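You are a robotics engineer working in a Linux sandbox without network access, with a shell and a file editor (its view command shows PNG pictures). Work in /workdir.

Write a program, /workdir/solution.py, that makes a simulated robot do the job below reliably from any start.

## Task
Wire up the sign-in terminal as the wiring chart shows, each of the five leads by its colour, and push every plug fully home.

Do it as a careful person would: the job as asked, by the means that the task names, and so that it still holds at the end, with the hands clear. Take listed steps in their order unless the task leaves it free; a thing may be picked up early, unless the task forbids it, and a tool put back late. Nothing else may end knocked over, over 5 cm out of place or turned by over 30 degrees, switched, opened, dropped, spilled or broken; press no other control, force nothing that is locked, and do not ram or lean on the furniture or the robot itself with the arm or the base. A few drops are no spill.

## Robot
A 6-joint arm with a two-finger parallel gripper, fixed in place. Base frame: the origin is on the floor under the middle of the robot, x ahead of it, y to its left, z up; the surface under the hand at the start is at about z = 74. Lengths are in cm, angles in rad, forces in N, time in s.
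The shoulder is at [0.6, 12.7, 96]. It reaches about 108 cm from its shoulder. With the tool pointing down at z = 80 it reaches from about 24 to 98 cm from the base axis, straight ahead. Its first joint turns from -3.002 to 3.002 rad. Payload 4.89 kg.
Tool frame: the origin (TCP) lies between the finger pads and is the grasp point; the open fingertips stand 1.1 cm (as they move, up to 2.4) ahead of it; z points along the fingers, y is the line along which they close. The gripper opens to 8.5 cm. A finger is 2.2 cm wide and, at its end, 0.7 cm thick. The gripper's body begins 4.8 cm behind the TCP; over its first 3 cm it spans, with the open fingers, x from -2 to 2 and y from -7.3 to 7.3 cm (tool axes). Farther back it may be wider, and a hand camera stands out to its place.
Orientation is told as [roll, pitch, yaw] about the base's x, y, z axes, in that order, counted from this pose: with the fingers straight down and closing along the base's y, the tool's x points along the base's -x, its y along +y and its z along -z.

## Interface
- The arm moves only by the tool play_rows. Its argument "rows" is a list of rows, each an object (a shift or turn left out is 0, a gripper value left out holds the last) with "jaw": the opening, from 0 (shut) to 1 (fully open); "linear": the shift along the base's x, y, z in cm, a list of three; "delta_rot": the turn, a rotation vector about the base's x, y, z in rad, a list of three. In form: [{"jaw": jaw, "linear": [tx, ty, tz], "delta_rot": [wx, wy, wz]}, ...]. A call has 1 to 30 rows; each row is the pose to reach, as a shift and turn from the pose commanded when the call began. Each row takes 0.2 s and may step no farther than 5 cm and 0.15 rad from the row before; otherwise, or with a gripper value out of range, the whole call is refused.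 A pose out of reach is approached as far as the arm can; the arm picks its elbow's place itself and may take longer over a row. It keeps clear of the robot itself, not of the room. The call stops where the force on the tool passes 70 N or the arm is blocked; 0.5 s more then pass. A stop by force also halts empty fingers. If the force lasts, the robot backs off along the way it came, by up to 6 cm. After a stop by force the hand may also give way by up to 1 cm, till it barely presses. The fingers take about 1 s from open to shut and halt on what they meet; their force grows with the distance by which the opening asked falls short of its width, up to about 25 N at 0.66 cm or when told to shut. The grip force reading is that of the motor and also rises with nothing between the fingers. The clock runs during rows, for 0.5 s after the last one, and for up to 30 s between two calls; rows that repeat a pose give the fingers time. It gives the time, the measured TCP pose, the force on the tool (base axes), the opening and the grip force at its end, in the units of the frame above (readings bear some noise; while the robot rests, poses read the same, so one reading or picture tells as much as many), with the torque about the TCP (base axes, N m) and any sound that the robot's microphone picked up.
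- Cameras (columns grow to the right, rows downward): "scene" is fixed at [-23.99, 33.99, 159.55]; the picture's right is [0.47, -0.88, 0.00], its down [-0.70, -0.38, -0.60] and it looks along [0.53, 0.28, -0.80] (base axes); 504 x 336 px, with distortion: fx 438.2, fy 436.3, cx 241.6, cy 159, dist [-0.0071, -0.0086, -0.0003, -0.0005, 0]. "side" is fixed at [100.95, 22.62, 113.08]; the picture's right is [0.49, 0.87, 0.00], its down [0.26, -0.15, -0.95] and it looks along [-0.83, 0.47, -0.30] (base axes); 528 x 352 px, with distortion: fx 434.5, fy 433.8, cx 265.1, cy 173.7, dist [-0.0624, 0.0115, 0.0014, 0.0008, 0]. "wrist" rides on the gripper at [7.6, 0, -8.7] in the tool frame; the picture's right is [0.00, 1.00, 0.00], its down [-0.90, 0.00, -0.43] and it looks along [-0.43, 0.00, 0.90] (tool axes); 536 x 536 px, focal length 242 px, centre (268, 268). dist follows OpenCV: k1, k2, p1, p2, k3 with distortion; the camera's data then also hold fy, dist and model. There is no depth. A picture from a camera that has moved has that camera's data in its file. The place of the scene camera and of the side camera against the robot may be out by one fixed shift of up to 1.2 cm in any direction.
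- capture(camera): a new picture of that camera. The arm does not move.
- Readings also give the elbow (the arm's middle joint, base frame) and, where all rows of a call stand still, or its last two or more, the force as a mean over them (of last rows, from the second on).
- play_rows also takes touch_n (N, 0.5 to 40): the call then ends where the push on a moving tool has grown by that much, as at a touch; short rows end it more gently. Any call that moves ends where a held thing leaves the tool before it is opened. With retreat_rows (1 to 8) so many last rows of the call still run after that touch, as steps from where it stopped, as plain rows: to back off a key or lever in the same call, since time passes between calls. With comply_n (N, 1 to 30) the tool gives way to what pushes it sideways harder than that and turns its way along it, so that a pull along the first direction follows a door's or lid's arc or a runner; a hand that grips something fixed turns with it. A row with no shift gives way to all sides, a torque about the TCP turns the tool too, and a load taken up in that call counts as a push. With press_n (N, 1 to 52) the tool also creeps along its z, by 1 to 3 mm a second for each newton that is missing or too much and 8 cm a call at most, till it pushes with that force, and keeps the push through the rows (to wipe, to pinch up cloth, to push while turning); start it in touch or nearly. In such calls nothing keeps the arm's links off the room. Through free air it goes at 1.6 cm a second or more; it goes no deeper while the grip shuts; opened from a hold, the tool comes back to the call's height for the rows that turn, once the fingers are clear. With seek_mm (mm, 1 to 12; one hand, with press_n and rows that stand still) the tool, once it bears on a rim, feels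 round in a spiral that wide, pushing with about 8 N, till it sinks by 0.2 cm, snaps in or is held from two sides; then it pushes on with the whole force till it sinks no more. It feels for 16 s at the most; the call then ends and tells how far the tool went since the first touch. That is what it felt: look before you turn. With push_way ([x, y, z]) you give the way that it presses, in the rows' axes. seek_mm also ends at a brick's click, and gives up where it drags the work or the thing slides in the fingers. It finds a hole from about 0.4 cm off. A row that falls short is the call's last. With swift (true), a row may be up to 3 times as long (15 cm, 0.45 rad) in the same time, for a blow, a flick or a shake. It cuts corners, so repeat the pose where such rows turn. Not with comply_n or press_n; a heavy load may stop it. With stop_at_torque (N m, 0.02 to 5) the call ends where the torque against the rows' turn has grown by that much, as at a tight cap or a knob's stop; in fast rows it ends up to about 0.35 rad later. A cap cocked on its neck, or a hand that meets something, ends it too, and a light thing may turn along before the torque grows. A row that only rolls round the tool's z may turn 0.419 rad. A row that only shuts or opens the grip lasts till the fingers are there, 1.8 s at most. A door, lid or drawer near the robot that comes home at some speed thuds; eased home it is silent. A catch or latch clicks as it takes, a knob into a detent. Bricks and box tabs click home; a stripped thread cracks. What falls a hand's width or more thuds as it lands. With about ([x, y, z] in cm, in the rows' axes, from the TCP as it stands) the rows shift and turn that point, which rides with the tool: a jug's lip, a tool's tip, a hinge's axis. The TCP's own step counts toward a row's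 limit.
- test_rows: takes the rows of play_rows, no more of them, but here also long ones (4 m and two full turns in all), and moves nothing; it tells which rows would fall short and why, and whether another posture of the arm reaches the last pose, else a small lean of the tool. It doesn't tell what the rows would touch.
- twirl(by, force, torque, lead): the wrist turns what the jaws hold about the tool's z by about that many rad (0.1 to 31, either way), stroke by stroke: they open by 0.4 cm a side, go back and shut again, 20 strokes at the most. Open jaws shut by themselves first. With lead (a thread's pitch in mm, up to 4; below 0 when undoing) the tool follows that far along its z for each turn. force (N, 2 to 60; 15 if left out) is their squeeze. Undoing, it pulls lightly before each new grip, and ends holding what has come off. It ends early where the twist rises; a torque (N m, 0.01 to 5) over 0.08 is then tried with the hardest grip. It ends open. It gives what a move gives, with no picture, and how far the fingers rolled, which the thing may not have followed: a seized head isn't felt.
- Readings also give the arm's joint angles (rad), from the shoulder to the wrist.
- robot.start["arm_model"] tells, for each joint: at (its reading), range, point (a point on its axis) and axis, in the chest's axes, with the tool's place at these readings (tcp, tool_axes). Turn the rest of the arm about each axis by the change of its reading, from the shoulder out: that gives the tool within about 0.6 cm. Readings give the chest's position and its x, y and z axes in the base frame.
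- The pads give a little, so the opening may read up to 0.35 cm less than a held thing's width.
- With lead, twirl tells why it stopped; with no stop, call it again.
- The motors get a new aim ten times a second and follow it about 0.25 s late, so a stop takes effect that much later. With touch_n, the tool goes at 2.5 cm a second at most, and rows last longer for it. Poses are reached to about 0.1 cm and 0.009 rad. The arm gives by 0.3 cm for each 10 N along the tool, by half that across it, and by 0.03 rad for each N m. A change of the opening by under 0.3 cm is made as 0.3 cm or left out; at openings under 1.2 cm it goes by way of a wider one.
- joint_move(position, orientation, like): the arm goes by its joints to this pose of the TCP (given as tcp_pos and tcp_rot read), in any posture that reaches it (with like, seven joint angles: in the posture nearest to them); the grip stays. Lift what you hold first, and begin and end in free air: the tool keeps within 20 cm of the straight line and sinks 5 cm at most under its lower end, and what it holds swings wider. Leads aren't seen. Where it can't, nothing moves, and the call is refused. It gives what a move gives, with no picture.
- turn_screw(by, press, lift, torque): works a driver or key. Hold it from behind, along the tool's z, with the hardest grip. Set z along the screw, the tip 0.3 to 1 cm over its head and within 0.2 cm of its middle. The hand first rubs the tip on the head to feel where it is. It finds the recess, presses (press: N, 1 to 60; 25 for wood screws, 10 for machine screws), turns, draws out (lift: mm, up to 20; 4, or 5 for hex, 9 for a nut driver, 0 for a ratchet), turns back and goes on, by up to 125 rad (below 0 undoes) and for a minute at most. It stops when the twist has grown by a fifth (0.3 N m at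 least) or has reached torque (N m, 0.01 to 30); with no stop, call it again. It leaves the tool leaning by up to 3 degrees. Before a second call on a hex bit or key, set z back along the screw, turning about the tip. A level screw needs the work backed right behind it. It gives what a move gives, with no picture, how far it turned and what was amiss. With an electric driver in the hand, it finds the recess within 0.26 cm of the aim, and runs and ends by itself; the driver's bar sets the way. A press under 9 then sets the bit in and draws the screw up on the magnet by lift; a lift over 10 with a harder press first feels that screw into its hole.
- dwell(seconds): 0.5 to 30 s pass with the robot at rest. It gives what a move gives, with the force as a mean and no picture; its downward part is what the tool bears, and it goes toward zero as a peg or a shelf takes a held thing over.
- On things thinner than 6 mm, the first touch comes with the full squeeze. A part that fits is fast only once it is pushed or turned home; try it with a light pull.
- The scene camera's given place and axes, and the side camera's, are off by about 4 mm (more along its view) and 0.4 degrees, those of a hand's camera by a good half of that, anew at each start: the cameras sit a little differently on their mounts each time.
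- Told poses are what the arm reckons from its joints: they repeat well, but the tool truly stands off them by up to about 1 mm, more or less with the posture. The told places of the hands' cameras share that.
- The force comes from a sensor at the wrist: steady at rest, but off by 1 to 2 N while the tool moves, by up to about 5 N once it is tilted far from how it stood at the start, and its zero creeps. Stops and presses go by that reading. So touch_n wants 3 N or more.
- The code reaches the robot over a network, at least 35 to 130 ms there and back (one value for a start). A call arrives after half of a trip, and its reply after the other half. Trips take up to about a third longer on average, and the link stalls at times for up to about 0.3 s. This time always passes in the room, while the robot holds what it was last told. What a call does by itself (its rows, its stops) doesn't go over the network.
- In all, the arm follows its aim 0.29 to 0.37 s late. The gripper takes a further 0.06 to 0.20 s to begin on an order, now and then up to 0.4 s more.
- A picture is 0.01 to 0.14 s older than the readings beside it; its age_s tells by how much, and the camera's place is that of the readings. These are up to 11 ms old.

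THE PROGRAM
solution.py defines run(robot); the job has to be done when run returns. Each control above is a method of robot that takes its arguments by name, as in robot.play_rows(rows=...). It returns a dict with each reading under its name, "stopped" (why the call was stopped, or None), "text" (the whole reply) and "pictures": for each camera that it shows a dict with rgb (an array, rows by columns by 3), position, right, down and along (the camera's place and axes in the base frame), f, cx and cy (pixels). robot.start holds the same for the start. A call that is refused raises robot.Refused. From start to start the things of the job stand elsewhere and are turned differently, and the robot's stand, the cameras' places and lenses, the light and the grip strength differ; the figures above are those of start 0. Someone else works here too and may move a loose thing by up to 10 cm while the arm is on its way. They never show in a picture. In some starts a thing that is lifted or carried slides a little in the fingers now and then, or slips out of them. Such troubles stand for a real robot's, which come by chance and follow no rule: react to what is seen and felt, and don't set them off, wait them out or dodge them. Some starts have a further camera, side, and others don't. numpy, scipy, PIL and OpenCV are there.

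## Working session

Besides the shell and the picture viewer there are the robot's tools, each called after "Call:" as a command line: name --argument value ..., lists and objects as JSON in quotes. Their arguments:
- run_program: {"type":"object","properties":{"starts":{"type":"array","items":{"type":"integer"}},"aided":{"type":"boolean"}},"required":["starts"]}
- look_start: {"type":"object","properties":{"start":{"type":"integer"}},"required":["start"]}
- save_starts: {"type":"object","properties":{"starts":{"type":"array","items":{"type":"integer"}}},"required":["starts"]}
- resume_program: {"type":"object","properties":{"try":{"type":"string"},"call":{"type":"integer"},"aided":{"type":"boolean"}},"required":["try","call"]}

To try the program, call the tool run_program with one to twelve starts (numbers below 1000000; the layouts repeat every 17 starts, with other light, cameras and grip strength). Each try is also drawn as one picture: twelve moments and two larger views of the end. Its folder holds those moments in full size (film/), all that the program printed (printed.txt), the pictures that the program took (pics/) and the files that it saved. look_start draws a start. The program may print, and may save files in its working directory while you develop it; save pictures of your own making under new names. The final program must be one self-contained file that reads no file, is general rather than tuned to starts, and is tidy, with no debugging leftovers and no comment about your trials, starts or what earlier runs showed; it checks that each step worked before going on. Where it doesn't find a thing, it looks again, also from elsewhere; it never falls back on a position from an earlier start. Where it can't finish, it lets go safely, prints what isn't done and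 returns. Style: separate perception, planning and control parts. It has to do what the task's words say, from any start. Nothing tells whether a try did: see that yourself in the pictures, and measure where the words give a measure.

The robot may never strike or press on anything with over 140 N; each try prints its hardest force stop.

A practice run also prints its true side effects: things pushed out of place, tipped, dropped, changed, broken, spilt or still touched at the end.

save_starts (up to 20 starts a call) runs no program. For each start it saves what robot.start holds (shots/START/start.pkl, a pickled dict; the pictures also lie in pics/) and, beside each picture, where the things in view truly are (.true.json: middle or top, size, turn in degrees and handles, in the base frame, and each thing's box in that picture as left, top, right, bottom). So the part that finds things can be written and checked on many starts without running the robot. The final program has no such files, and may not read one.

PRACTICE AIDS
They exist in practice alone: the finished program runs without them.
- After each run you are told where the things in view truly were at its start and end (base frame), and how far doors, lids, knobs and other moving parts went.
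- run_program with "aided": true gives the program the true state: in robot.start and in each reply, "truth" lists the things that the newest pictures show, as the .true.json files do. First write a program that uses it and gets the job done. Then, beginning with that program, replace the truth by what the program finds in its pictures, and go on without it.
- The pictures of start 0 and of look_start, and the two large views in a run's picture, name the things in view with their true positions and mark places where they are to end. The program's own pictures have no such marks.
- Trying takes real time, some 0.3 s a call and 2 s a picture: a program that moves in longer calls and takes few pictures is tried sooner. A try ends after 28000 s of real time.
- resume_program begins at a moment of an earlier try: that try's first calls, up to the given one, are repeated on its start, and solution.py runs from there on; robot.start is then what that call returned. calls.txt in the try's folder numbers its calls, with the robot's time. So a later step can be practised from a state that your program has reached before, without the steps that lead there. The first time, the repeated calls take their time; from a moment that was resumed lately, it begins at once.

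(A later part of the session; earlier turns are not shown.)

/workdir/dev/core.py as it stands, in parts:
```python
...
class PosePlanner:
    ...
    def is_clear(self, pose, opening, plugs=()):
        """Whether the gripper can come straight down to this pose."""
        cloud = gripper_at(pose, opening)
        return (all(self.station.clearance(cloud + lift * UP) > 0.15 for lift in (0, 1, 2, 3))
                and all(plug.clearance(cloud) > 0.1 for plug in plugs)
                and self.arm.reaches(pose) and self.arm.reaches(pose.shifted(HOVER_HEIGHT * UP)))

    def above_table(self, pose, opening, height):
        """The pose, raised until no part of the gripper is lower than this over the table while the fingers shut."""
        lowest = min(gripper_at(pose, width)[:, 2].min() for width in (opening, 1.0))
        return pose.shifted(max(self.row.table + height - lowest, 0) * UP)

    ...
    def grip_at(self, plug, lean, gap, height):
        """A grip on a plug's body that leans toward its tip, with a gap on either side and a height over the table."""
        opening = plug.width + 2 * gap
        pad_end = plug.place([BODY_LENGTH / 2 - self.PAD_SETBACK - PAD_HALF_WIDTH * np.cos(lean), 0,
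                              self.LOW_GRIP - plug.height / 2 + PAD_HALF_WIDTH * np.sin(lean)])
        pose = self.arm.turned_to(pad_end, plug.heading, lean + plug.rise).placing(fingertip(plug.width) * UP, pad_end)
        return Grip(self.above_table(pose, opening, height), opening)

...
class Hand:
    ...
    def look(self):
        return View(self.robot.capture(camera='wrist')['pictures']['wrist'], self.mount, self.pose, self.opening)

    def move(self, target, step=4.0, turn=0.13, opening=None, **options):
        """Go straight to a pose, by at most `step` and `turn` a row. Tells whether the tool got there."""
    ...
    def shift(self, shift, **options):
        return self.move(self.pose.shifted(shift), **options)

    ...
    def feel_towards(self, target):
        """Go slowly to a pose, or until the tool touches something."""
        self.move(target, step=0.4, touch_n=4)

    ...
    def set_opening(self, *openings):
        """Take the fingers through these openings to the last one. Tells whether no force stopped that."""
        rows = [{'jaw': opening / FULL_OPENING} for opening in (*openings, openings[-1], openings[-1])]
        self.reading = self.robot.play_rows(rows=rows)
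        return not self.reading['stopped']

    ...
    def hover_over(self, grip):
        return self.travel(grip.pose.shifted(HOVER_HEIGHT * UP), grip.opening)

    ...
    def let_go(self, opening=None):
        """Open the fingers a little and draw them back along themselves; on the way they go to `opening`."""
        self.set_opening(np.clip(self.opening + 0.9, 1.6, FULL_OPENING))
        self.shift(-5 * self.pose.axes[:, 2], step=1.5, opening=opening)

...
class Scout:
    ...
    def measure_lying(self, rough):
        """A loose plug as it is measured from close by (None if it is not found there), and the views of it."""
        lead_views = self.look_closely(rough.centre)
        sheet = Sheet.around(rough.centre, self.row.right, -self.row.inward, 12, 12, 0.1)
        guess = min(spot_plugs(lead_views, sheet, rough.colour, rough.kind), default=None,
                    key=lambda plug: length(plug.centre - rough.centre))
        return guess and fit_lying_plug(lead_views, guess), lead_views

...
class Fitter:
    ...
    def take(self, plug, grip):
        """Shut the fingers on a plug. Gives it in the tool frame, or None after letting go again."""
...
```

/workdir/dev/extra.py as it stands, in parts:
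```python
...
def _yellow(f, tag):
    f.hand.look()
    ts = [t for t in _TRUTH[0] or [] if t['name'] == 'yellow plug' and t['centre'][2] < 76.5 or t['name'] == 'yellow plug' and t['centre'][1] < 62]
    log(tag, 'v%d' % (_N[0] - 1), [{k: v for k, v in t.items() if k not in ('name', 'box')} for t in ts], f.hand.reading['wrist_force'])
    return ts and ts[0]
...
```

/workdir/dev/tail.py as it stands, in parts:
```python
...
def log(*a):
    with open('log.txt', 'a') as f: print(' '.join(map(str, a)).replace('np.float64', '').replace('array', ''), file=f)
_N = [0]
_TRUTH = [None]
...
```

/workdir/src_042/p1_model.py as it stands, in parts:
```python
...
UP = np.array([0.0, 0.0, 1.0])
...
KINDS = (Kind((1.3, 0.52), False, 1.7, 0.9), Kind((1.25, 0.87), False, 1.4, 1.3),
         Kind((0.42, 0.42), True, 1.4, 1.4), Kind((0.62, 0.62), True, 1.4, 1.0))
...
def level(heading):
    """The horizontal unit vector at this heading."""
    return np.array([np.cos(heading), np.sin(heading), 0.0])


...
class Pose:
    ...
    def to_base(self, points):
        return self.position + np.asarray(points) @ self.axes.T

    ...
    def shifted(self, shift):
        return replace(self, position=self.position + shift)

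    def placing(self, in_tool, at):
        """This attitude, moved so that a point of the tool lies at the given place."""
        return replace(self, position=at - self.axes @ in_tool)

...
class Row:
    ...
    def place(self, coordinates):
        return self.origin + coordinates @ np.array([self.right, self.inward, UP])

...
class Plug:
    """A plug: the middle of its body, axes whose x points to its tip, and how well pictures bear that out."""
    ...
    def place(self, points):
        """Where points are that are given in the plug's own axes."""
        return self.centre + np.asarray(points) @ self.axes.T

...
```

```bash
cd /workdir; cat src/p5_control.py; sed -n 60,260p src/p4_plan.py
```

```text
# ======================================================================================================================
# Control
# ======================================================================================================================

class Push(Enum):
    HOME, ON_RIM, JAMMED, FAILED = range(4)


class Hand:
    """The gripper with its camera. Every move starts from the measured pose, so that errors do not add up."""
    ROWS_PER_CALL = 20
    TRAVEL_HEIGHT = 11.5
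    GIVE = 0.018  # cm for each N across the tool
    PUSH_STEP, OVERSHOOT = 0.12, 0.7
    LIGHT_FORCE, HOME_FORCE, JAM_MARGIN = 6.5, 16.0, 13.0

    def __init__(self, robot):
        self.robot, self.reading = robot, robot.start
        self.mount, self.table = np.zeros(6), ROUGH_TABLE_HEIGHT

    @property
    def pose(self):
        return Pose.of(self.reading)

    @property
    def opening(self):
        return self.reading['gripper_width']

    @property
    def holds_something(self):
        return self.opening > 0.05 and self.reading['finger_force'] > 5

    @property
    def heard_snap(self):
        return any(line.startswith('heard') and 'snap' in line for line in self.reading['text'].splitlines())

    def holds(self, plug):
        return abs(self.opening - plug.width) < 0.1

    def look(self):
        return View(self.robot.capture(camera='wrist')['pictures']['wrist'], self.mount, self.pose, self.opening)

    def move(self, target, step=4.0, turn=0.13, opening=None, **options):
        """Go straight to a pose, by at most `step` and `turn` a row. Tells whether the tool got there."""
        start = self.pose
        swing = length([target.heading - start.heading, target.lean - start.lean, target.roll - start.roll])
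        count = int(max(length(target.position - start.position) / step, swing / turn)) + 1
        poses = [start.towards(target, min(number / count, 1)) for number in range(1, count + 2)]
        jaw = {} if opening is None else {'jaw': opening / FULL_OPENING}
        for chunk in np.array_split(poses, len(poses) // self.ROWS_PER_CALL + 1):
            base = self.pose
            rows = [{'linear': (pose.position - base.position).tolist(),
                     'delta_rot': Rotation.from_matrix(pose.axes @ base.axes.T).as_rotvec().tolist(), **jaw}
                    for pose in chunk]
            self.reading = self.robot.play_rows(rows=rows, **options)
            if self.reading['stopped'] or length(self.pose.position - chunk[-1].position) > 0.7:
                return False
        return abs(self.pose.heading - target.heading) < 0.05

    def shift(self, shift, **options):
        return self.move(self.pose.shifted(shift), **options)

    def travel(self, target, opening=None):
        """Go to a pose by a way that is clear of the boxes and the leads. Tells whether the tool got there."""
        def headroom(pose):
            return max(self.table + self.TRAVEL_HEIGHT - pose.position[2], 0)

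        return ((headroom(self.pose) < 1 or self.shift(headroom(self.pose) * UP, step=3))
                and self.move(target.shifted(headroom(target) * UP), opening=opening)
                and (headroom(target) < 0.1 or self.move(target, step=2)))

    def feel_towards(self, target):
        """Go slowly to a pose, or until the tool touches something."""
        self.move(target, step=0.4, touch_n=4)

    def draw_towards(self, target, step=1.0):
        """Go to a pose with a lead in the fingers. Tells whether the tool got there without the lead catching."""
        return self.move(target, step=step, turn=0.1, touch_n=6)

    def set_opening(self, *openings):
        """Take the fingers through these openings to the last one. Tells whether no force stopped that."""
        rows = [{'jaw': opening / FULL_OPENING} for opening in (*openings, openings[-1], openings[-1])]
        self.reading = self.robot.play_rows(rows=rows)
        return not self.reading['stopped']

    def shut(self):
        """Shut the fingers slowly, so that they do not ride up hard on a cable. Tells whether they hold something."""
        return self.set_opening(*np.arange(self.opening - 0.35, 0.9, -0.35), 0) and self.holds_something

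    def hover_over(self, grip):
        return self.travel(grip.pose.shifted(HOVER_HEIGHT * UP), grip.opening)

    def grasp(self, grip):
        """Come down on a grip from above it and shut the fingers. Tells whether they got there and hold something."""
        if not self.move(grip.pose.shifted(1.5 * UP), step=2):
            return False
        self.feel_towards(grip.pose)
        return self.pose.position[2] < grip.pose.position[2] + 0.22 and self.shut()

    def let_go(self, opening=None):
        """Open the fingers a little and draw them back along themselves; on the way they go to `opening`."""
        self.set_opening(np.clip(self.opening + 0.9, 1.6, FULL_OPENING))
        self.shift(-5 * self.pose.axes[:, 2], step=1.5, opening=opening)

    def put_back(self, grip):
        """Take a lead that has caught on something back to where it was picked, and let go."""
        self.move(grip.pose.shifted((self.pose.position - grip.pose.position) * UP), step=1, turn=0.1)
        self.feel_towards(grip.pose.shifted(0.2 * UP))
        self.let_go()

    def set_down(self):
        """Lower whatever the fingers hold until it touches, and let go."""
        if self.holds_something:
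            self.feel_towards(self.pose.shifted((self.table - self.pose.position[2]) * UP))
            self.let_go()

    def nudge(self, shift):
        """Shift the aim a little, also against a load."""
        self.reading = self.robot.play_rows(rows=[{'linear': shift.tolist()}] * 2)

    def push(self, held, seated, rim_force):
        """Push the held plug straight on to its seat in small steps, and ease off again. Tells how that ended.

        A socket gives way as the force grows and ends with a snap; its rim does not give at all."""
        direction = seated.axes[:, 0]
        at_rest, outcome = self.reading['wrist_force'] @ direction, None
        light_depth, snapped = -np.inf, False
        while outcome is None:
            self.nudge(self.PUSH_STEP * direction)
            depth = (self.pose.to_base(held.front) - seated.front) @ direction
            force = at_rest - self.reading['wrist_force'] @ direction
            tip_outside = depth < -0.72 * held.kind.tip
            snapped = snapped or self.heard_snap
            light_depth = depth if force < self.LIGHT_FORCE else light_depth
            if snapped:
                outcome = Push.HOME if force > self.HOME_FORCE or depth > self.OVERSHOOT else None
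            elif depth > self.OVERSHOOT or self.reading['stopped']:
                outcome = Push.FAILED
            elif force > rim_force and depth - light_depth < 0.09 and tip_outside:
                outcome = Push.ON_RIM
            elif force > rim_force + self.JAM_MARGIN:
                outcome = Push.ON_RIM if tip_outside else Push.JAMMED
        self.nudge(-self.GIVE * force * direction)
        return outcome

    """Points all over the gripper and its camera, in the tool frame."""
    camera = CAMERA_IN_TOOL + cuboid((-2.5, 2.5), (-3, 3), (-3, 1.5))
    return np.concatenate([np.linspace(first, second, 7) for part in (*gripper_parts(opening), camera)
                           for first, second in itertools.combinations(part, 2)])


def gripper_at(pose, opening):
    return pose.to_base(gripper_cloud(round(opening, 1)))


@dataclass(frozen=True)
class Grip:
    """Where the fingers shut, and how far they are open when they come down."""
    pose: Pose
    opening: float


class PosePlanner:
    """Finds poses in which the gripper takes and places plugs and cables without meeting anything else."""
    LOW_GRIP, HIGH_GRIP = 0.12, 0.45  # the fingertips' height over the table; the high one passes over a cable
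    PAD_SETBACK = 0.7
    CABLE_OPENING, CABLE_RELEASE, PLUG_RELEASE = 1.6, 4.0, 3.0
    CARRY_HEIGHT, STAND_OFF, FAR_OFF = 5.0, 9.0, 27.0
    TAUT_LENGTH, TAUT_TURNS = CABLE_LENGTH - 0.6, (2.55, 2.3, 2.0)
    TOPPLE_ROLL = 0.9

    def __init__(self, arm, station):
        self.arm, self.station, self.row = arm, station, station.row
        self.random = np.random.default_rng(0)

    def is_clear(self, pose, opening, plugs=()):
        """Whether the gripper can come straight down to this pose."""
        cloud = gripper_at(pose, opening)
        return (all(self.station.clearance(cloud + lift * UP) > 0.15 for lift in (0, 1, 2, 3))
                and all(plug.clearance(cloud) > 0.1 for plug in plugs)
                and self.arm.reaches(pose) and self.arm.reaches(pose.shifted(HOVER_HEIGHT * UP)))

    def above_table(self, pose, opening, height):
        """The pose, raised until no part of the gripper is lower than this over the table while the fingers shut."""
        lowest = min(gripper_at(pose, width)[:, 2].min() for width in (opening, 1.0))
        return pose.shifted(max(self.row.table + height - lowest, 0) * UP)

    def pose_for(self, held, front):
        """The pose that has the held plug level, pointing into the boxes, with the front of its body at a place."""
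        axes = attitude(self.row.heading, 0, 0) @ held.axes.T
        heading, dip, roll = Rotation.from_matrix(axes @ TOOL_DOWN.T).as_euler('ZYX')
        return self.arm.turned_to(front, heading, -dip, roll).placing(held.front, front)

    def stand_off(self, held, port, distance=STAND_OFF):
        """The pose in which the held plug waits in front of its port."""
        return self.pose_for(held, port.position - distance * self.row.inward + (self.CARRY_HEIGHT - PORT_HEIGHT) * UP)

    def home_pose(self, held, port):
        """The pose in which the held plug is fully home, or None if the gripper does not get there."""
        pose = self.pose_for(held, port.position)
        room = block_clearance(self.station.boxes, self.row.coordinates(gripper_at(pose, held.width + 0.8)))
        return pose if room > 0.05 and pose.lean < 0.75 and self.arm.reaches(pose) else None

    def resting_pose(self, held, port, overview):
        """A pose that lays the held plug down in the open in front of its port, or one that rights it if need be."""
        right = self.row.coordinates(port.position)[0]
        places = self.row.place(cuboid(right - np.sign(right) * np.arange(10), range(-20, -9), [held.height / 2 + 0.1]))
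        place = places[np.minimum(overview.room(other_colours(port.colour), places), 3).argmax()]
        upright = self.pose_for(held, place + BODY_LENGTH / 2 * self.row.inward)
        poses = () if held.fits_port else self.random.permutation(list(self.righting_poses(held, port, upright)))
        return next((pose for pose in poses if self.is_clear(pose, self.PLUG_RELEASE)),
                    self.above_table(upright, self.PLUG_RELEASE, self.LOW_GRIP))

    def righting_poses(self, held, port, upright):
        """Poses from which a plug that is held on its side may come to lie flat.

        They tip it over, or take twist out of its cable by pulling that straight from the lead's other port."""
        place = upright.to_base(held.centre)
        for roll in (-self.TOPPLE_ROLL, self.TOPPLE_ROLL):
            askew = replace(upright, roll=roll).placing(held.centre, place)
            yield self.above_table(askew, self.PLUG_RELEASE, self.HIGH_GRIP)
        for other_port, turn in itertools.product(self.station.filled_ports(port.colour), self.TAUT_TURNS):
            turn *= np.sign((other_port.position - port.position) @ self.row.right)
            end = self.station.seated(other_port).rear + self.TAUT_LENGTH * level(self.row.heading + turn)
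            taut = replace(upright, heading=upright.heading + turn).placing(held.rear, np.append(end[:2], place[2]))
            yield self.above_table(taut, self.PLUG_RELEASE, self.LOW_GRIP)

    def grip_at(self, plug, lean, gap, height):
        """A grip on a plug's body that leans toward its tip, with a gap on either side and a height over the table."""
        opening = plug.width + 2 * gap
        pad_end = plug.place([BODY_LENGTH / 2 - self.PAD_SETBACK - PAD_HALF_WIDTH * np.cos(lean), 0,
                              self.LOW_GRIP - plug.height / 2 + PAD_HALF_WIDTH * np.sin(lean)])
        pose = self.arm.turned_to(pad_end, plug.heading, lean + plug.rise).placing(fingertip(plug.width) * UP, pad_end)
        return Grip(self.above_table(pose, opening, height), opening)

    def serves(self, grip, plug, port, others=()):
        """Whether the fingers get to a grip on a plug, and with it to the port with some reach to spare."""
        home = self.is_clear(grip.pose, grip.opening, others) and self.home_pose(plug.held_at(grip.pose), port)
        return home and self.arm.reaches(home.shifted(0.6 * self.row.inward))

    def plug_grip(self, plug, port, cable_beside, others):
        """A grip with which a loose plug can be taken and put into the port, or None."""
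        leans = (0.22, 0.33, 0.45, 0.55) if cable_beside else (0.33, 0.22, 0.45, 0.55, 0.62, 0.69)
        grips = (self.grip_at(plug, lean, gap, self.HIGH_GRIP if cable_beside else self.LOW_GRIP)
                 for lean in leans for gap in (0.6, 0.35))
        return next((grip for grip in grips if self.serves(grip, plug, port, others)), None)

    def seated_grip(self, plug, port):
        """A grip with which a seated plug, even one that is askew, can be taken and put into the port; or None."""
        grips = (self.grip_at(plug, lean, 0.9, 0) for lean in (0.33, 0.45, 0.55, 0.62, 0.69))
        return next((grip for grip in grips if self.serves(grip, plug, port)), None)

    def cable_grip(self, place, heading, end, plugs):
        """A grip on a cable that runs along this heading, facing the lead's end if it can; or None."""
        heading += np.pi * (level(heading) @ (end - place) < 0)
        for turn, tilt, lean in itertools.product((0, np.pi), (0, 0.15), (0, 0.15)):
            roll = tilt * np.sign(level(heading + turn + np.pi / 2) @ self.row.inward)
            pose = self.arm.turned_to(place, heading + turn, lean, roll).placing(fingertip(1.0) * UP, place - 1.3 * UP)
            pose = self.above_table(pose, 1.0, 0.0)
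            if self.is_clear(pose, self.CABLE_OPENING, plugs):
                return Grip(pose, self.CABLE_OPENING)
        return None


class DrawPlanner:
    """Plans how to draw a plug into the open by its cable, from near the boxes or from under other leads.

    Each place on the cable is weighed with each of the SHIFTS, so arrays run over the places, then over the shifts."""
    SHIFTS = np.array([distance * level(step * np.pi / 12) for distance in (7, 11, 16, 22) for step in range(24)])
    SAFE_WIDTH, SAFE_DEPTH = 104.0, 40.0

    def __init__(self, poses):
        self.poses, self.station, self.row = poses, poses.station, poses.row
        self.random = np.random.default_rng(0)
        self.places_tried = []

    def lead_end(self, overview, colour):
        """The best guess at a plug that is not in sight: the part of its lead farthest from the other end; or None."""
        points = overview.lead_points(colour)
        if not len(points):
            return None
        other_end, *_ = (*(plug.centre for plug in overview.plugs_of(colour)),
                         *(port.position for port in self.station.filled_ports(colour)),
                         points[cdist(points, points).sum(1).argmin()])
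        along = overview.along_lead(colour, other_end, points)
        return points[np.where(along < 1.5 * CABLE_LENGTH, along, -along).argmax()]

    def place_on_lead(self, overview, colour, end):
        """Some place on a lead, a short way from its end."""
        points = overview.lead_points(colour)
        points = points[np.abs(length(points - end) - 13) < 8]
        return self.random.choice(points) if len(points) else end

    def landings(self, end, places, spans):
        """Where the lead's end comes to lie, trailing behind the fingers by its span of cable."""
        landings = end
        for share in np.linspace(0, 1, 16):
            rope = landings - places - share * self.SHIFTS
            landings = landings - unit(rope) * np.maximum(length(rope) - spans, 0)[..., None]
        return landings

    def grip_costs(self, scores, places, spans, colour, overview):
        """Low for a place that is clearly seen, near the plug, apart from other leads and not tried before."""
        tried = sum(length((places - place)[..., :2]) < 2 for place in self.places_tried)
        bundled = overview.room(other_colours(colour), places) < 0.6
        return 5 * (1 - scores) + 0.15 * spans + 3 * bundled + 1.5 * tried

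    def way_costs(self, places, landings, overview):
        """Low for a short way that keeps off the wired leads and takes the plug out from under them."""
        goals = places + self.SHIFTS
        hooks_wired, stays_under = (overview.room(self.station.wired, np.linspace(start, goals, 16)).min(0) < 1.2
                                    for start in (np.broadcast_to(places, goals.shape), landings))
        return 0.04 * length(self.SHIFTS) + 8 * hooks_wired + 3 * stays_under

    def landing_costs(self, end, landings, goals, colour, overview):
        """Low where the plug ends in a new place, off the boxes and the other leads, and points toward the ports."""
        distance = self.row.distance(landings)
        return (np.maximum(6 - length(landings - end), 0)
                + np.maximum(10 - distance, 0) + 0.3 * np.maximum(distance - 24, 0)
                - np.minimum(overview.room(other_colours(colour), landings), 3.5)
                + 5 * np.maximum(0.1 - unit(landings - goals) @ self.row.inward, 0))

    def keeps_on_table(self, overview, colour):
        """Which shifts take no loose end of a lead toward the table's edge, should its stiff cable push it along."""
        def overhang(points):
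            right, inward, _ = np.moveaxis(self.row.coordinates(points), -1, 0)
            return np.maximum(-inward - self.SAFE_DEPTH, 0) + np.maximum(np.abs(right) - self.SAFE_WIDTH / 2, 0)

        ends = [plug.centre for plug in overview.plugs_of(colour)]
        if len(ends) < len(self.station.open_ports(colour)):
            ends.append(self.lead_end(overview, colour))
        return np.all([overhang(end + self.SHIFTS) <= overhang(end) for end in ends if end is not None], axis=0)

    def allowed(self, places, along, colour):
        """Which shifts stay in the work area and do not strain a plug that is in its port."""
        goals = places + self.SHIFTS
        right, inward, _ = np.moveaxis(self.row.coordinates(goals), -1, 0)
        allowed = (inward < -8) & (inward > -32) & (np.abs(right) < 42)
        for port in self.station.filled_ports(colour):
            slack = np.maximum(CABLE_LENGTH - 1.15 * along, length(places - port.position) - 1)
            allowed &= length(goals - port.position) < slack
        return allowed

    def plan(self, spots, end, colour, overview):
        """The grip at one of the spots on the cable and the pose to let go at, or None."""
        spots = [spot for spot in spots if length(spot[1] - end) > 4]
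```

```bash
cd /workdir; cat src/p6_job.py
```

```text
# ======================================================================================================================
# The job: looking
# ======================================================================================================================

# Viewpoints: the camera's row coordinates, then the tool's heading off the row's, its lean and its roll.
CHART_VIEWPOINTS = ((5, -15, 24, 0.0, 1.0, 0.0), (-7, -16, 22, -0.1, 1.05, 0.0))
STATION_VIEWPOINTS = ((-22, -16, 27, 0.3, 0.45, 0.0), (-36, -16, 26, -0.1, 0.45, 0.2), (-34, -17, 14, -0.3, 0.6, 0.0),
                      (-20, -17, 14, 0.35, 0.6, -0.25), (-7, -17, 13, -0.3, 0.65, 0.25), (7, -17, 13, 0.3, 0.65, -0.25),
                      (20, -17, 14, -0.35, 0.6, 0.25), (33, -17, 14, 0.2, 0.6, 0.0), (31, -17, 25, -0.1, 0.45, 0.0),
                      (17, -14, 27, -0.3, 0.3, 0.3), (0, -10, 38, 0.0, -0.15, 0.0))
TABLE_VIEWPOINTS = ((21, -22, 36, 0.0, 0.05, 0.0), (-21, -22, 36, 0.0, 0.05, 0.0))
FURTHER_VIEWPOINTS = ((-21, -31, 34, 0.0, -0.2, 0.0), (21, -31, 34, 0.0, -0.2, 0.0))
REST_VIEWPOINT = (0, -25, 30, 0.0, 0.3, 0.0)


class Scout:
    """Takes the hand camera round and tells what it finds. Where it misses something, it looks again from elsewhere."""
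    SEARCH_HEIGHT, CLOSE_HEIGHT = 38.0, 21.0
    SEARCH_AZIMUTHS, SEARCH_RADIUS = (0.9, 1.6, 0.2, -0.6, -1.4), 66.0
    SURVEY_OFFSETS = ((0, 0, 0), (4, -2, 1), (-4, 1, 2), (8, -4, 0))
    CABLE_HEIGHTS = (CABLE_RADIUS, 1.0, 1.8, 2.6)

    def __init__(self, hand, arm):
        self.hand, self.arm = hand, arm
        self.row = self.station = None

    def go_to(self, viewpoint):
        *coordinates, turn, lean, roll = viewpoint
        place = self.row.point(*coordinates)
        pose = self.arm.turned_to(place, self.row.heading + turn, lean, roll).placing(CAMERA_IN_TOOL, place)
        self.hand.travel(self.arm.within_reach(pose))

    def look_from(self, viewpoint):
        """A view from as near to the viewpoint as the hand gets."""
        self.go_to(viewpoint)
        return self.hand.look()

    def look_here(self):
        return LeadView(self.hand.look(), self.station)

    def look_at_leads(self, viewpoints):
        return [LeadView(self.look_from(viewpoint), self.station) for viewpoint in viewpoints]

    def look_closely(self, place, offsets=((-7, -10), (7, -10), (0, 0))):
        right, inward, _ = self.row.coordinates(place)
        return self.look_at_leads((right + across, min(inward + ahead, -3), self.CLOSE_HEIGHT, 0.0, 0.15, 0.0)
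                                  for across, ahead in offsets)

    def seek_terminal(self, place, heading):
        """A rough Row as it is seen from high over a place, or None."""
        place = np.array([*place[:2], ROUGH_TABLE_HEIGHT + self.SEARCH_HEIGHT])
        self.hand.shift(max(place[2] - self.hand.pose.position[2], 0) * UP, opening=FULL_OPENING)
        self.hand.move(self.arm.within_reach(self.arm.turned_to(place, heading, 0.3)))
        return find_terminal(self.hand.look())

    def find_row(self, scene):
        """Seek the terminal where the fixed camera shows the leads, then all round; confirm it from its front."""
        spot = colourful_spot(scene)
        azimuths = self.SEARCH_AZIMUTHS if spot is None else (np.arctan2(spot[1], spot[0]), *self.SEARCH_AZIMUTHS)
        for azimuth, turn in itertools.product(azimuths, (0, 0.7, -0.7)):
            row = self.seek_terminal(self.SEARCH_RADIUS * level(azimuth), azimuth + turn)
            self.row = row and self.seek_terminal(row.point(0, -14, 0), row.heading)
            if self.row:
                return
        raise JobError('the terminal is not in sight')

    def survey(self):
        """Calibrate the camera, read the chart and measure the ports."""
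        def look_from_all(viewpoints):
            return [self.look_from(np.add(viewpoint, (*offset, 0, 0, 0))) for viewpoint in viewpoints]

        chart_views, views, wiring = [], [], None
        for offset in self.SURVEY_OFFSETS:
            chart_views = chart_views if wiring else look_from_all(CHART_VIEWPOINTS)
            views += look_from_all(STATION_VIEWPOINTS)
            mount = calibrate_mount(chart_views + views[-len(STATION_VIEWPOINTS):])
            if mount is None:
                continue
            self.hand.mount = mount
            chart_views, views = ([view.remounted(mount) for view in group] for group in (chart_views, views))
            wiring = wiring or read_wiring(chart_views, self.row)
            self.station = wiring and find_station(chart_views + views, self.row, wiring)
            if self.station:
                self.row, self.hand.table = self.station.row, self.station.row.table
                return
        raise JobError('not all ports were found' if wiring else 'the chart could not be read')

    def look_over_table(self):
        """An Overview of the loose plugs and the leads."""
        overview = Overview(self.look_at_leads(TABLE_VIEWPOINTS), self.station)
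        if overview.is_complete:
            return overview
        return Overview(overview.lead_views + self.look_at_leads(FURTHER_VIEWPOINTS), self.station)

    def measure_lying(self, rough):
        """A loose plug as it is measured from close by (None if it is not found there), and the views of it."""
        lead_views = self.look_closely(rough.centre)
        sheet = Sheet.around(rough.centre, self.row.right, -self.row.inward, 12, 12, 0.1)
        guess = min(spot_plugs(lead_views, sheet, rough.colour, rough.kind), default=None,
                    key=lambda plug: length(plug.centre - rough.centre))
        return guess and fit_lying_plug(lead_views, guess), lead_views

    def still_lies(self, plug):
        """Whether a plug under the hand is still where it was measured."""
        now = fit_plug([self.look_here()], plug, LYING_SPREAD / 10, reaches=(0.3, 0.2))
        return now.support >= 0.35 and length(now.centre - plug.centre) < 0.25

    def measure_cable(self, place, colour):
        """The spots near a place where a lead's cable can be taken, on the table or hanging over it."""
        lead_views = self.look_closely(place)
        sheets = [level_sheet(self.row, place, height, 20, 16, 0.08) for height in self.CABLE_HEIGHTS]
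        return [spot for sheet in sheets for spot in spot_cable(lead_views, sheet, colour)]

    def measure_seated(self, ports):
        """The plugs in neighbouring ports, None for a port that shows no plug."""
        middle, plugs = np.mean([port.position for port in ports], axis=0), [None] * len(ports)
        for offsets in (((-3, -4), (3, -4)), ((-6, -9), (6, -9))):
            lead_views = self.look_closely(middle, offsets)
            for number, port in enumerate(ports):
                plug = plugs[number] or fit_seated_plug(lead_views, self.station.seated(port))
                plugs[number] = plug if plug.support >= 0.45 else None
            if all(plugs):
                break
        return plugs


# ======================================================================================================================
# The job: handling
# ======================================================================================================================

class Fitter:
    """Puts the plugs into their ports one by one, and checks each step before the next."""
    MOST_TASKS = 80
    MOST_STANDING_OUT, MOST_SKEW = 0.11, 0.07
    RIM_FORCES, LEAST_SUPPORTS = (12.0, 18.0), (0.7, 0.4)  # for the first and the second round at a port
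    SEARCH_OFFSETS = ((0, 0), (0, -0.28), (0, 0.28), (0.24, -0.14), (-0.24, -0.14), (0.24, 0.14), (-0.24, 0.14),
                      (0, -0.55), (0, 0.55))
    SEARCH_PITCHES = (0, -0.06, 0.06, -0.12, 0.12)

    def __init__(self, hand, arm, scout):
        self.hand, self.scout, self.station, self.row = hand, scout, scout.station, scout.row
        self.poses = PosePlanner(arm, self.station)
        self.draws, self.tasks = DrawPlanner(self.poses), TaskPlanner(self.poses)
        self.overview, self.reseated = None, []

    def wire_up(self):
        for _ in range(self.MOST_TASKS):
            if self.station.open_ports():
                self.do_next_task()
            elif self.inspect():
                return
        raise JobError('too many attempts')

    def do_next_task(self):
        self.overview = self.scout.look_over_table()
        task = self.tasks.next_task(self.overview)
        if task.action is Action.MOVE_OVER:
            self.move_over(task.port)
        if task.action is Action.CONNECT:
            task = self.connect(task)
        if task.action is Action.DRAW:
            self.draw_out(task.port.colour, task.plug)
        self.tasks.record(task)

    def inspect(self):
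        """Look at every port, and reseat a plug that is not fully home. Tells whether all were right."""
        ports = self.station.ports
        plugs = [plug for pair in zip(ports[::2], ports[1::2]) for plug in self.scout.measure_seated(pair)]
        faults = [(port, plug) for port, plug in zip(ports, plugs) if not (plug and self.is_home(plug, port))]
        for port, plug in faults:
            self.replug(plug, port, port)
            self.reseated.append(port)
        return not faults

    def is_home(self, plug, port):
        """Whether a plug is fully in. Each time that it snaps in anew, more is put down to the pull of its cable."""
        play = 1 + 0.4 * self.reseated.count(port)
        return (self.row.distance(plug.front) < play * self.MOST_STANDING_OUT
                and abs(plug.axes[:, 0] @ self.row.right) < play * self.MOST_SKEW)

    def connect(self, task):
        """Pick a loose plug and put it into its port. Gives the task, as DRAW if the plug is in doubt or not free."""
        plug, lead_views = self.scout.measure_lying(task.plug)
        if not plug:
            return task
        grip = self.tasks.grip_for(plug, task.port, lead_views, self.overview.plugs_but(task.plug))
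        if not grip or plug.support <= 0.6 or plug.axes[:, 0] @ task.plug.axes[:, 0] < 0:
            return Task(Action.DRAW, task.port, plug)
        held = self.hand.hover_over(grip) and self.scout.still_lies(plug) and self.take(plug, grip)
        if not held:
            return task
        if carried := self.carry(held, grip, task.port):
            self.plug_in(carried, task.port)
        elif self.hand.shut() and self.hand.holds(held):
            self.hand.put_back(grip)
            return Task(Action.DRAW, task.port, plug)
        else:
            self.hand.let_go()
        return task

    def take(self, plug, grip):
        """Shut the fingers on a plug. Gives it in the tool frame, or None after letting go again."""
        if self.hand.grasp(grip):
            plug = min(plug, plug.turned_over(), key=lambda lying: abs(lying.width - self.hand.opening))
            if self.hand.holds(plug):
                return plug.held_at(self.hand.pose)
        self.hand.let_go()
        return None

    def carry(self, held, grip, port):
        """Lift the held plug and bring it before its port. Gives it as it sits now, or None if it is not free."""
        if not self.hand.draw_towards(grip.pose.shifted(self.poses.CARRY_HEIGHT * UP)):
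            return None
        lead_view = self.scout.look_here()
        if carries_other_lead(lead_view, held) and self.tasks.wants_clear_plug(held.colour):
            return None
        held = fit_held_plug(lead_view, held, self.LEAST_SUPPORTS[0])
        return held if self.hand.draw_towards(self.poses.stand_off(held, port)) else None

    def plug_in(self, held, port):
        """Push the held plug home from in front of its port, and let go; lay it down if that fails."""
        for rim_force, least_support in zip(self.RIM_FORCES, self.LEAST_SUPPORTS) if held.fits_port else ():
            held = fit_held_plug(self.scout.look_here(), held, least_support)
            port.filled = self.insert(held, port, rim_force)
            if port.filled or not (self.hand.holds(held) and self.hand.move(self.poses.stand_off(held, port), step=1)):
                break
        if self.hand.holds_something and not port.filled:
            pose = self.poses.resting_pose(held, port, self.overview)
            if not self.hand.draw_towards(pose.shifted(3 * UP)):
                self.hand.set_down()
                return
            self.hand.feel_towards(pose)
        self.hand.let_go()

    def insert(self, held, port, rim_force):
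        """Try round the port while the tip meets its rim, and other pitches while it jams. Tells whether it is home."""
        inward, seated, tip = self.row.inward, self.station.seated(port), held.kind.tip
        homes = [home for pitch in self.SEARCH_PITCHES if (home := self.poses.home_pose(held.pitched(pitch), port))]
        offsets = [right * self.row.right + up * UP for right, up in self.SEARCH_OFFSETS]
        if not (homes and self.hand.draw_towards(homes[0].shifted(-(tip + 2) * inward))):
            return False
        while homes and offsets:
            in_line = self.hand.draw_towards(homes[0].shifted(offsets[0] - (tip + 0.4) * inward), step=0.4)
            outcome = self.hand.push(held, seated, rim_force) if in_line and self.hand.holds(held) else Push.FAILED
            if outcome is Push.HOME:
                return True
            self.hand.shift(-(0.5 if outcome is Push.ON_RIM else tip) * inward, step=0.25)
            if outcome is Push.FAILED:
                break
            (offsets if outcome is Push.ON_RIM else homes).pop(0)
        self.hand.shift(-2.5 * inward, step=0.4)
        return False

    def move_over(self, port):
        """Bring the plug from a lead's other port into this one."""
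        source, = self.station.filled_ports(port.colour)
        plug, = self.scout.measure_seated([source])
        self.replug(plug, source, port)

    def replug(self, plug, source, port):
        """Take the plug, if there is one, out of a port and put it into the same or another one.

        The way to another one draws the lead away from the boxes. A plug that does not come out is left as it is."""
        source.filled = False
        if not plug:
            return
        seated = self.station.seated(source)
        plug = replace(seated, centre=seated.centre - self.row.distance(plug.front) * self.row.inward)
        grip = self.poses.seated_grip(plug, port)
        held = grip and self.hand.hover_over(grip) and self.take(plug, grip)
        if held and self.hand.shift(-3 * self.row.inward, step=0.4):
            if source is not port:
                self.hand.draw_towards(self.poses.stand_off(held, source, self.poses.FAR_OFF))
            self.hand.draw_towards(self.poses.stand_off(held, port))
            self.plug_in(held, port)
        else:
            self.hand.set_down()
            source.filled = True

    def draw_out(self, colour, plug):
        """Draw a plug into the open by its cable. The next look over the table tells how that came out."""
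        overview = self.overview
        end = plug.centre if plug else self.draws.lead_end(overview, colour)
        if end is None:
            return
        rough = self.draws.plan(spot_cable(overview.lead_views, overview.sheet, colour), end, colour, overview)
        place = rough[0].pose.position if rough else self.draws.place_on_lead(overview, colour, end)
        plan = self.draws.plan(self.scout.measure_cable(place, colour), end, colour, overview)
        self.draws.record(plan[0].pose.position if plan else place)
        if not plan:
            return
        grip, goal = plan
        if not (self.hand.hover_over(grip) and self.hand.grasp(grip)):
            self.hand.let_go()
        elif self.hand.shift(1.5 * UP, step=1) and self.hand.draw_towards(goal.shifted(1.5 * UP)):
            self.hand.feel_towards(goal.shifted(0.4 * UP))
            self.hand.let_go(self.poses.CABLE_RELEASE)
        else:
            self.hand.put_back(grip)


def run(robot):
    hand, arm = Hand(robot), Arm(robot.start)
    scout = Scout(hand, arm)
    try:
        scout.find_row(View(robot.start['pictures']['scene']))
        scout.survey()
        Fitter(hand, arm, scout).wire_up()
    except Exception as error:
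        names = [port.name for port in scout.station.open_ports()] if scout.station else ['all']
        print(f'Not done: {error}. Ports without their plug: {", ".join(names) or "none, but not all are confirmed"}.')
        hand.set_down()
    if scout.row:
        scout.go_to(REST_VIEWPOINT)
```

```bash
cd /workdir; sed -n 1,60p src/p4_plan.py; grep -n "def fingertip" -A8 src/*.py; grep -n "class Pose\b" -A48 src/p1_model.py; grep -n "^class Plug" -A95 src/p1_model.py; grep -n "def attitude" -A6 src/p1_model.py; sed -n 290,387p src/p4_plan.py
```

```text
# ======================================================================================================================
# Planning
# ======================================================================================================================

HOVER_HEIGHT = 6.0


class Arm:
    """The arm's kinematics, to tell which poses it reaches."""
    JOINT_MARGIN = 0.15

    def __init__(self, start):
        model, chest = start['arm_model'], np.array(start['chest axes'])
        turning = np.any(model['axis'], axis=1)
        self.points = start['chest position'] + np.array(model['point'])[turning] @ chest
        self.axes = unit(np.array(model['axis'])[turning] @ chest)
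        self.play = (np.array(model['range']).T - model['at']).T[turning] + (self.JOINT_MARGIN, -self.JOINT_MARGIN)
        self.start = Pose.of(start)

    def azimuth(self, position):
        x, y, _ = position - self.points[0]
        return np.arctan2(y, x)

    def turned_to(self, position, heading, lean=0.0, roll=0.0):
        """A pose with that turn of the heading which lies in the range of the wrist."""
        return Pose(position, nearest_turn(heading, self.azimuth(position) - 0.2), lean, roll)

    def forward(self, changes):
        """The tool's position and axes and the Jacobian, with the joints turned by so much from the start."""
        rotation, shift, points, axes = np.eye(3), np.zeros(3), [], []
        turns = Rotation.from_rotvec(self.axes * changes[:, None]).as_matrix()
        for point, axis, turn in zip(self.points, self.axes, turns):
            points.append(rotation @ point + shift)
            axes.append(rotation @ axis)
            rotation, shift = rotation @ turn, shift + rotation @ (point - turn @ point)
        position = rotation @ self.start.position + shift
        return position, rotation @ self.start.axes, np.hstack([np.cross(axes, position - points), axes]).T

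    def reaches(self, pose):
        swing = self.azimuth(pose.position) - self.azimuth(self.start.position)
        changes = np.array([swing, 0, 0, 0, 0, swing - pose.heading + self.start.heading])
        for _ in range(25):
            position, axes, jacobian = self.forward(changes)
            error = np.concatenate([pose.position - position, Rotation.from_matrix(pose.axes @ axes.T).as_rotvec()])
            if np.abs(error).max() < 0.003:
                return np.all((changes > self.play[:, 0]) & (changes < self.play[:, 1]))
            step = np.linalg.lstsq(jacobian, error, rcond=1e-5)[0]
            changes += step / max(1, np.abs(step).max() / 0.4)
        return False

    def within_reach(self, pose):
        """The pose, drawn in toward the base if the arm does not reach that far."""
        poses = (pose.shifted(-distance * level(self.azimuth(pose.position))) for distance in range(0, 24, 2))
        return next(filter(self.reaches, poses), pose)


@lru_cache(None)
def gripper_cloud(opening):
    """Points all over the gripper and its camera, in the tool frame."""
src/p1_model.py:125:def fingertip(opening):
src/p1_model.py-126-    """How far the fingertips stand ahead of the TCP at this opening."""
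src/p1_model.py-127-    return np.sqrt(5.75 ** 2 - (opening / 2 - 0.55) ** 2) - 3.28
src/p1_model.py-128-
src/p1_model.py-129-
src/p1_model.py-130-def gripper_parts(opening):
src/p1_model.py-131-    """The corners of convex parts that enclose the gripper, in the tool frame."""
src/p1_model.py-132-    half, tip = opening / 2, fingertip(opening)
src/p1_model.py-133-    swing = 0.8 * (1 - opening / FULL_OPENING)
88:class Pose:
89-    """A pose of the tool. The hand camera looks along the heading; with a lean the fingers point that way too."""
90-    position: np.ndarray
91-    heading: float
92-    lean: float = 0.0
93-    roll: float = 0.0
94-
95-    @cached_property
96-    def axes(self):
97-        return attitude(self.heading, self.lean, self.roll) @ TOOL_DOWN
98-
99-    def to_base(self, points):
100-        return self.position + np.asarray(points) @ self.axes.T
101-
102-    def to_tool(self, points):
103-        return (np.asarray(points) - self.position) @ self.axes
104-
105-    @classmethod
106-    def of(cls, reading):
107-        """The measured pose. The first and the last joint tell which turn of the heading it is."""
108-        roll, pitch, yaw = reading['tcp_rot']
109-        joints = reading['joint angles']
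110-        return cls(np.array(reading['tcp_pos']), nearest_turn(yaw, joints[0] - joints[-1]), -pitch, roll)
111-
112-    def shifted(self, shift):
113-        return replace(self, position=self.position + shift)
114-
115-    def placing(self, in_tool, at):
116-        """This attitude, moved so that a point of the tool lies at the given place."""
117-        return replace(self, position=at - self.axes @ in_tool)
118-
119-    def towards(self, other, share):
120-        """The pose at this share of the way to another."""
121-        return Pose(*(a + (b - a) * share for a, b in zip((self.position, self.heading, self.lean, self.roll),
122-                                                          (other.position, other.heading, other.lean, other.roll))))
123-
124-
125-def fingertip(opening):
126-    """How far the fingertips stand ahead of the TCP at this opening."""
127-    return np.sqrt(5.75 ** 2 - (opening / 2 - 0.55) ** 2) - 3.28
128-
129-
130-def gripper_parts(opening):
131-    """The corners of convex parts that enclose the gripper, in the tool frame."""
132-    half, tip = opening / 2, fingertip(opening)
133-    swing = 0.8 * (1 - opening / FULL_OPENING)
134-    knuckle = (3.06 + 3.15 * np.cos(swing) + 0.38 * np.sin(swing), -8.35 + 3.15 * np.sin(swing))
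135-    finger = [cuboid((-PAD_HALF_WIDTH, PAD_HALF_WIDTH), (half, half + PAD_THICKNESS), (tip - 3.8, tip)),
136-              cuboid((-0.9, 0.9), (half, half + 1.45), (tip - 3.8, tip - 1.0)),
181:class Plug:
182-    """A plug: the middle of its body, axes whose x points to its tip, and how well pictures bear that out."""
183-    colour: str
184-    kind: Kind
185-    centre: np.ndarray
186-    axes: np.ndarray
187-    support: float = 0.0
188-    on_side: bool = False
189-
190-    @property
191-    def heading(self):
192-        return np.arctan2(self.axes[1, 0], self.axes[0, 0])
193-
194-    @property
195-    def rise(self):
196-        return np.arcsin(self.axes[2, 0])
197-
198-    @property
199-    def width(self):
200-        return BODY_HEIGHT if self.on_side else self.kind.width
201-
202-    @property
203-    def height(self):
204-        return self.kind.width if self.on_side else BODY_HEIGHT
205-
206-    @property
207-    def fits_port(self):
208-        return self.kind.is_round or not self.on_side
209-
210-    @property
211-    def half_size(self):
212-        return np.array([BODY_LENGTH, self.width, self.height]) / 2
213-
214-    @property
215-    def front(self):
216-        return self.place([BODY_LENGTH / 2, 0, 0])
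217-
218-    @property
219-    def rear(self):
220-        """Where the cable leaves the boot."""
221-        return self.place([-BODY_LENGTH / 2 - BOOT_LENGTH, 0, 0])
222-
223-    @property
224-    def body(self):
225-        return self.place(cuboid((-1, 1), (-1, 1), (-1, 1)) * self.half_size)
226-
227-    @property
228-    def ends(self):
229-        """The corners of two convex parts that enclose the tip and the boot."""
230-        across, high = np.outer(self.kind.socket, (-0.5, 0.5))[::-1 if self.on_side else 1]
231-        return [self.place(cuboid(BODY_LENGTH / 2 + np.array([0, self.kind.tip]), across, high)),
232-                self.place(cuboid(-BODY_LENGTH / 2 - np.array([0, BOOT_LENGTH]), (-0.3, 0.3), (-0.3, 0.3)))]
233-
234-    def place(self, points):
235-        """Where points are that are given in the plug's own axes."""
236-        return self.centre + np.asarray(points) @ self.axes.T
237-
238-    def turned_over(self):
239-        """The plug as it would lie on the next face of its body."""
240-        return replace(self, on_side=not self.on_side, centre=self.place([0, 0, (self.width - self.height) / 2]))
241-
242-    def pitched(self, angle):
243-        """The plug with its body lowered by turning it about the middle of its tip."""
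244-        pivot = np.array([(BODY_LENGTH + self.kind.tip) / 2, 0, 0])
245-        axes = self.axes @ attitude(0, angle, 0)
246-        return replace(self, centre=self.place(pivot) - axes @ pivot, axes=axes)
247-
248-    def clearance(self, points):
249-        """The least distance of the points from the body, the tip and the boot."""
250-        ends = np.array([BODY_LENGTH + 2 * self.kind.tip, *self.kind.socket]) / 2
251-        return block_clearance([(-self.half_size, self.half_size), (-ends, ends)], (points - self.centre) @ self.axes)
252-
253-    def in_base(self, pose):
254-        """A plug that is given in the tool frame, with the tool at this pose."""
255-        return replace(self, centre=pose.to_base(self.centre), axes=pose.axes @ self.axes)
256-
257-    def in_tool(self, pose):
258-        """The plug in the frame of the tool at this pose."""
259-        return replace(self, centre=pose.to_tool(self.centre), axes=pose.axes.T @ self.axes)
260-
261-    def held_at(self, pose):
262-        """The plug in the tool frame, as pads that shut at this pose centre it and square it up."""
263-        sideways = np.array([0.0, 1.0, 0.0])
264-        forward = unit(self.axes[:, 0] @ pose.axes * (1 - sideways))
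265-        return replace(self, centre=pose.to_tool(self.centre) * (1 - sideways),
266-                       axes=np.array([forward, sideways, np.cross(forward, sideways)]).T)
267-
268-
269-@dataclass(eq=False)
270-class Port:
271-    """A socket, the height of its box, the colour that the chart gives it and whether it has its plug."""
272-    name: str
273-    position: np.ndarray
274-    kind: Kind
275-    box_height: float
276-    colour: str
72:def attitude(heading, rise, roll):
73-    """Axes whose x points at the heading, raised by `rise`, and that are rolled about that x."""
74-    return Rotation.from_euler('ZYX', [heading, -rise, roll]).as_matrix()
75-
76-
77-def cuboid(xs, ys, zs):
78-    """All points that have one of these coordinates on each axis."""
@dataclass(frozen=True)
class Task:
    """What to do for an open port, and its loose plug (None if it is not in sight)."""
    action: Action
    port: Port
    plug: Plug


class TaskPlanner:
    """Chooses what to do next.

    A lead's attempts are the actions since one of its plugs went into a port; its setbacks go on past a move over."""
    PATIENCE, NEAR_EDGE = 7, 36.0

    def __init__(self, poses):
        self.poses, self.station, self.row = poses, poses.station, poses.row
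        self.attempts = {colour: [] for colour in COLOURS}
        self.setbacks = dict.fromkeys(COLOURS, 0)

    def record(self, task):
        colour = task.port.colour
        self.attempts[colour] = [] if task.port.filled else [*self.attempts[colour], task.action]
        self.setbacks[colour] = 0 if task.port.filled and task.action is Action.CONNECT else self.setbacks[colour] + 1

    def wants_clear_plug(self, colour):
        """Whether a plug under another lead is still to be drawn out, rather than taken as it lies."""
        return self.attempts[colour].count(Action.DRAW) < 8

    def grip_for(self, plug, port, lead_views, others):
        """A grip on a loose plug, or None if it is to be drawn into the open first."""
        covering, cable_beside = surroundings(lead_views, plug)
        if (covering and self.wants_clear_plug(plug.colour)) or abs(plug.rise) > 0.4:
            return None
        return self.poses.plug_grip(plug, port, cable_beside, others)

    def lies_free(self, plug, port, overview):
        """Whether a plug can be picked, without lifting a wired lead that may then be carried along."""
        attempts, points = self.attempts[plug.colour], overview.lead_points(plug.colour)
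        behind = points[(length(points - plug.centre) < 9) & ((points - plug.centre) @ plug.axes[:, 0] < 0)]
        under_wired = np.any(overview.room(self.station.wired, behind) < 0.4)
        if (under_wired and attempts.count(Action.DRAW) < 2) or attempts[-2:] == [Action.CONNECT] * 2:
            return False
        return self.grip_for(plug, port, overview.lead_views, overview.plugs_but(plug)) is not None

    def would_wind(self, plug, port):
        """Whether a plug would cross its own cable on the way to its port, and so wind it round the fingers."""
        other_port, = self.station.filled_ports(port.colour)
        right, inward, _ = self.row.coordinates(other_port.position) - self.row.coordinates(plug.centre)
        bearing = self.row.heading - np.arctan2(right, inward)
        side = np.sign((port.position - other_port.position) @ self.row.right)
        return side * (self.poses.arm.turned_to(plug.centre, plug.heading).heading - bearing) > 0.6

    def priority(self, colour, plugs):
        """A lead near the table's edge comes first, then a begun one, then the one nearest the boxes, before others
        hang over it. The less, the sooner."""
        if self.station.filled_ports(colour):
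            return -10
        distances = [self.row.distance(plug.centre) for plug in plugs] or [20]
        return -20 if max(distances) > self.NEAR_EDGE else np.mean(distances)

    def options(self, colour, overview):
        """The tasks that are open for a lead, each with its cost. What has been tried in vain has to wait."""
        ports, attempts = self.station.open_ports(colour), self.attempts[colour]
        plugs = sorted(overview.plugs_of(colour), key=lambda plug: plug.centre @ self.row.right)
        fresh = self.priority(colour, plugs) + 40 * (self.setbacks[colour] // (2 * self.PATIENCE))
        again = fresh + 5 * max(len(attempts) - 2, 0)
        if len(ports) == 1 and Action.MOVE_OVER not in attempts[-3:]:
            if any(plug.support >= 0.8 and self.would_wind(plug, *ports) for plug in plugs):
                yield fresh - 5, Task(Action.MOVE_OVER, *ports, None)
            if len(attempts) >= self.PATIENCE:
                yield again - 5, Task(Action.MOVE_OVER, *ports, None)
        if len(plugs) < len(ports):
            yield again + 10, Task(Action.DRAW, ports[0], None)
            if plugs and plugs[0].axes[:, 0] @ self.row.right > 0:
                ports.reverse()
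        for plug, port in zip(plugs, ports):
            if self.lies_free(plug, port, overview):
                other_ends = [other.centre for other in plugs if other is not plug]
                stretch = length(other_ends[0] - port.position) if other_ends else 36
                cost = (again if Action.CONNECT in attempts else fresh) + 0.5 * max(32 - stretch, 0) - 0.02 * stretch
                yield cost, Task(Action.CONNECT, port, plug)
            else:
                yield again + (-2 if self.row.distance(plug.centre) < 5.5 else 3), Task(Action.DRAW, port, plug)

    def leads_in_the_way(self, task, overview):
        """The leads that lie on the plugs that a task needs, or close by one that several draws have not freed."""
        colour = task.port.colour
        if task.action is not Action.DRAW or not task.plug:
            return [other for plug in overview.plugs_of(colour) for other in surroundings(overview.lead_views, plug)[0]]
        close_by = [other for other in other_colours(colour) if overview.room([other], task.plug.centre[None]) < 2]
        return surroundings(overview.lead_views, task.plug)[0] or close_by * (len(self.attempts[colour]) >= 3)

    def next_task(self, overview):
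        """The cheapest task; but a loose lead that is in its way is wired first, as long as that goes well."""
        options = (option for colour in COLOURS for option in self.options(colour, overview))
        tasks = [task for _, task in sorted(options, key=lambda option: option[0])]
        first = [colour for colour in self.leads_in_the_way(tasks[0], overview) if self.setbacks[colour] < 4]
        return next((task for task in tasks if task.port.colour in first), tasks[0])
```

```bash
cd /workdir; sed -n 136,142p src/p1_model.py; cat > dev/exp1.py <<'EOF'

def _yellow(f, tag):
    f.hand.look()
    ts = [t for t in _TRUTH[0] or [] if t['name'] == 'yellow plug' and t['centre'][2] < 76.5 or t['name'] == 'yellow plug' and t['centre'][1] < 62]
    log(tag, 'v%d' % (_N[0] - 1), [{k: v for k, v in t.items() if k not in ('name', 'box', 'size')} for t in ts], f.hand.reading['wrist_force'], f.hand.opening)
    return ts and ts[0]
def _roll(f, rough, sign, g, theta):
    hand, poses = f.hand, f.poses
    plug, _ = f.scout.measure_lying(rough)
    log('measured', plug.centre, np.degrees(plug.heading), plug.on_side, plug.support)
    grip = poses.grip_at(plug, 0.0, 0.6, g)
    hand.hover_over(grip)
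    held = f.take(plug, grip)
    log('held', held and held.on_side, hand.opening)
    if not held: return plug
    start = hand.pose
    edge = held.place([0, -sign * held.width / 2, -held.height / 2])
    pivot = start.to_base(edge)
    for share in (0.5, 1.0):
        pose = poses.above_table(replace(start, roll=sign * theta * share).placing(edge, pivot + 0.05 * UP), held.width + 0.6, 0.05)
        log('raised', pose.to_base(edge)[2] - f.row.table, poses.is_clear(pose, 2.0))
        hand.move(pose, step=0.5, turn=0.1)
    _yellow(f, '  rolled')
    hand.set_opening(held.width + 0.55)
    _yellow(f, '  opened')
    away = -sign * level(start.heading + np.pi / 2)
    hand.shift(1.0 * away, step=0.2)
    _yellow(f, '  moved 1')
    hand.shift(2.0 * away, step=0.3)
    _yellow(f, '  moved 3')
    hand.shift(5 * UP, step=1.5)
    _yellow(f, 'AFTER sign%d g%.2f theta%.2f' % (sign, g, theta))
    return plug
def _experiment(f):
    hand = f.hand
    _yellow(f, 'held')
    hand.feel_towards(hand.pose.shifted(-5 * UP)); hand.let_go()
    t = _yellow(f, 'down')
    rough = Plug('yellow', KINDS[1], np.array(t['centre']), np.eye(3))
    for sign, g, theta in ((1, 0.9, 0.9), (-1, 0.9, 0.9), (1, 0.9, 1.0)):
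        rough = _roll(f, rough, sign, g, theta)
EOF
cd dev; cat extra_base.py exp1.py > extra.py; cd ..; ./build.sh dev dev/extra.py
```

```text
              cuboid((-0.9, 0.9), (half, half + 1.45), (tip - 3.8, tip - 1.0)),
              np.vstack([cuboid((-1.4, 1.4), (half, half + 1.6), (tip - 3.6,)),
                         cuboid((-1.4, 1.4), (half, half + 3.2), (tip - 4.7, tip - 5.7))]),
              np.vstack([cuboid((-2, 2), (half + 0.1, half + 1.45), (tip - 3.8, tip - 5)),
                         cuboid((-2, 2), (0.6, 2), (-7.75,))]),
              np.vstack([cuboid((-1.2, 1.2), (half + 1.9, half + 3.2), (tip - 5.1,)),
                         cuboid((-1.2, 1.2), (3, knuckle[0] + 0.7), (knuckle[1] - 0.7, knuckle[1] + 0.3))])]
2015 solution.py
```

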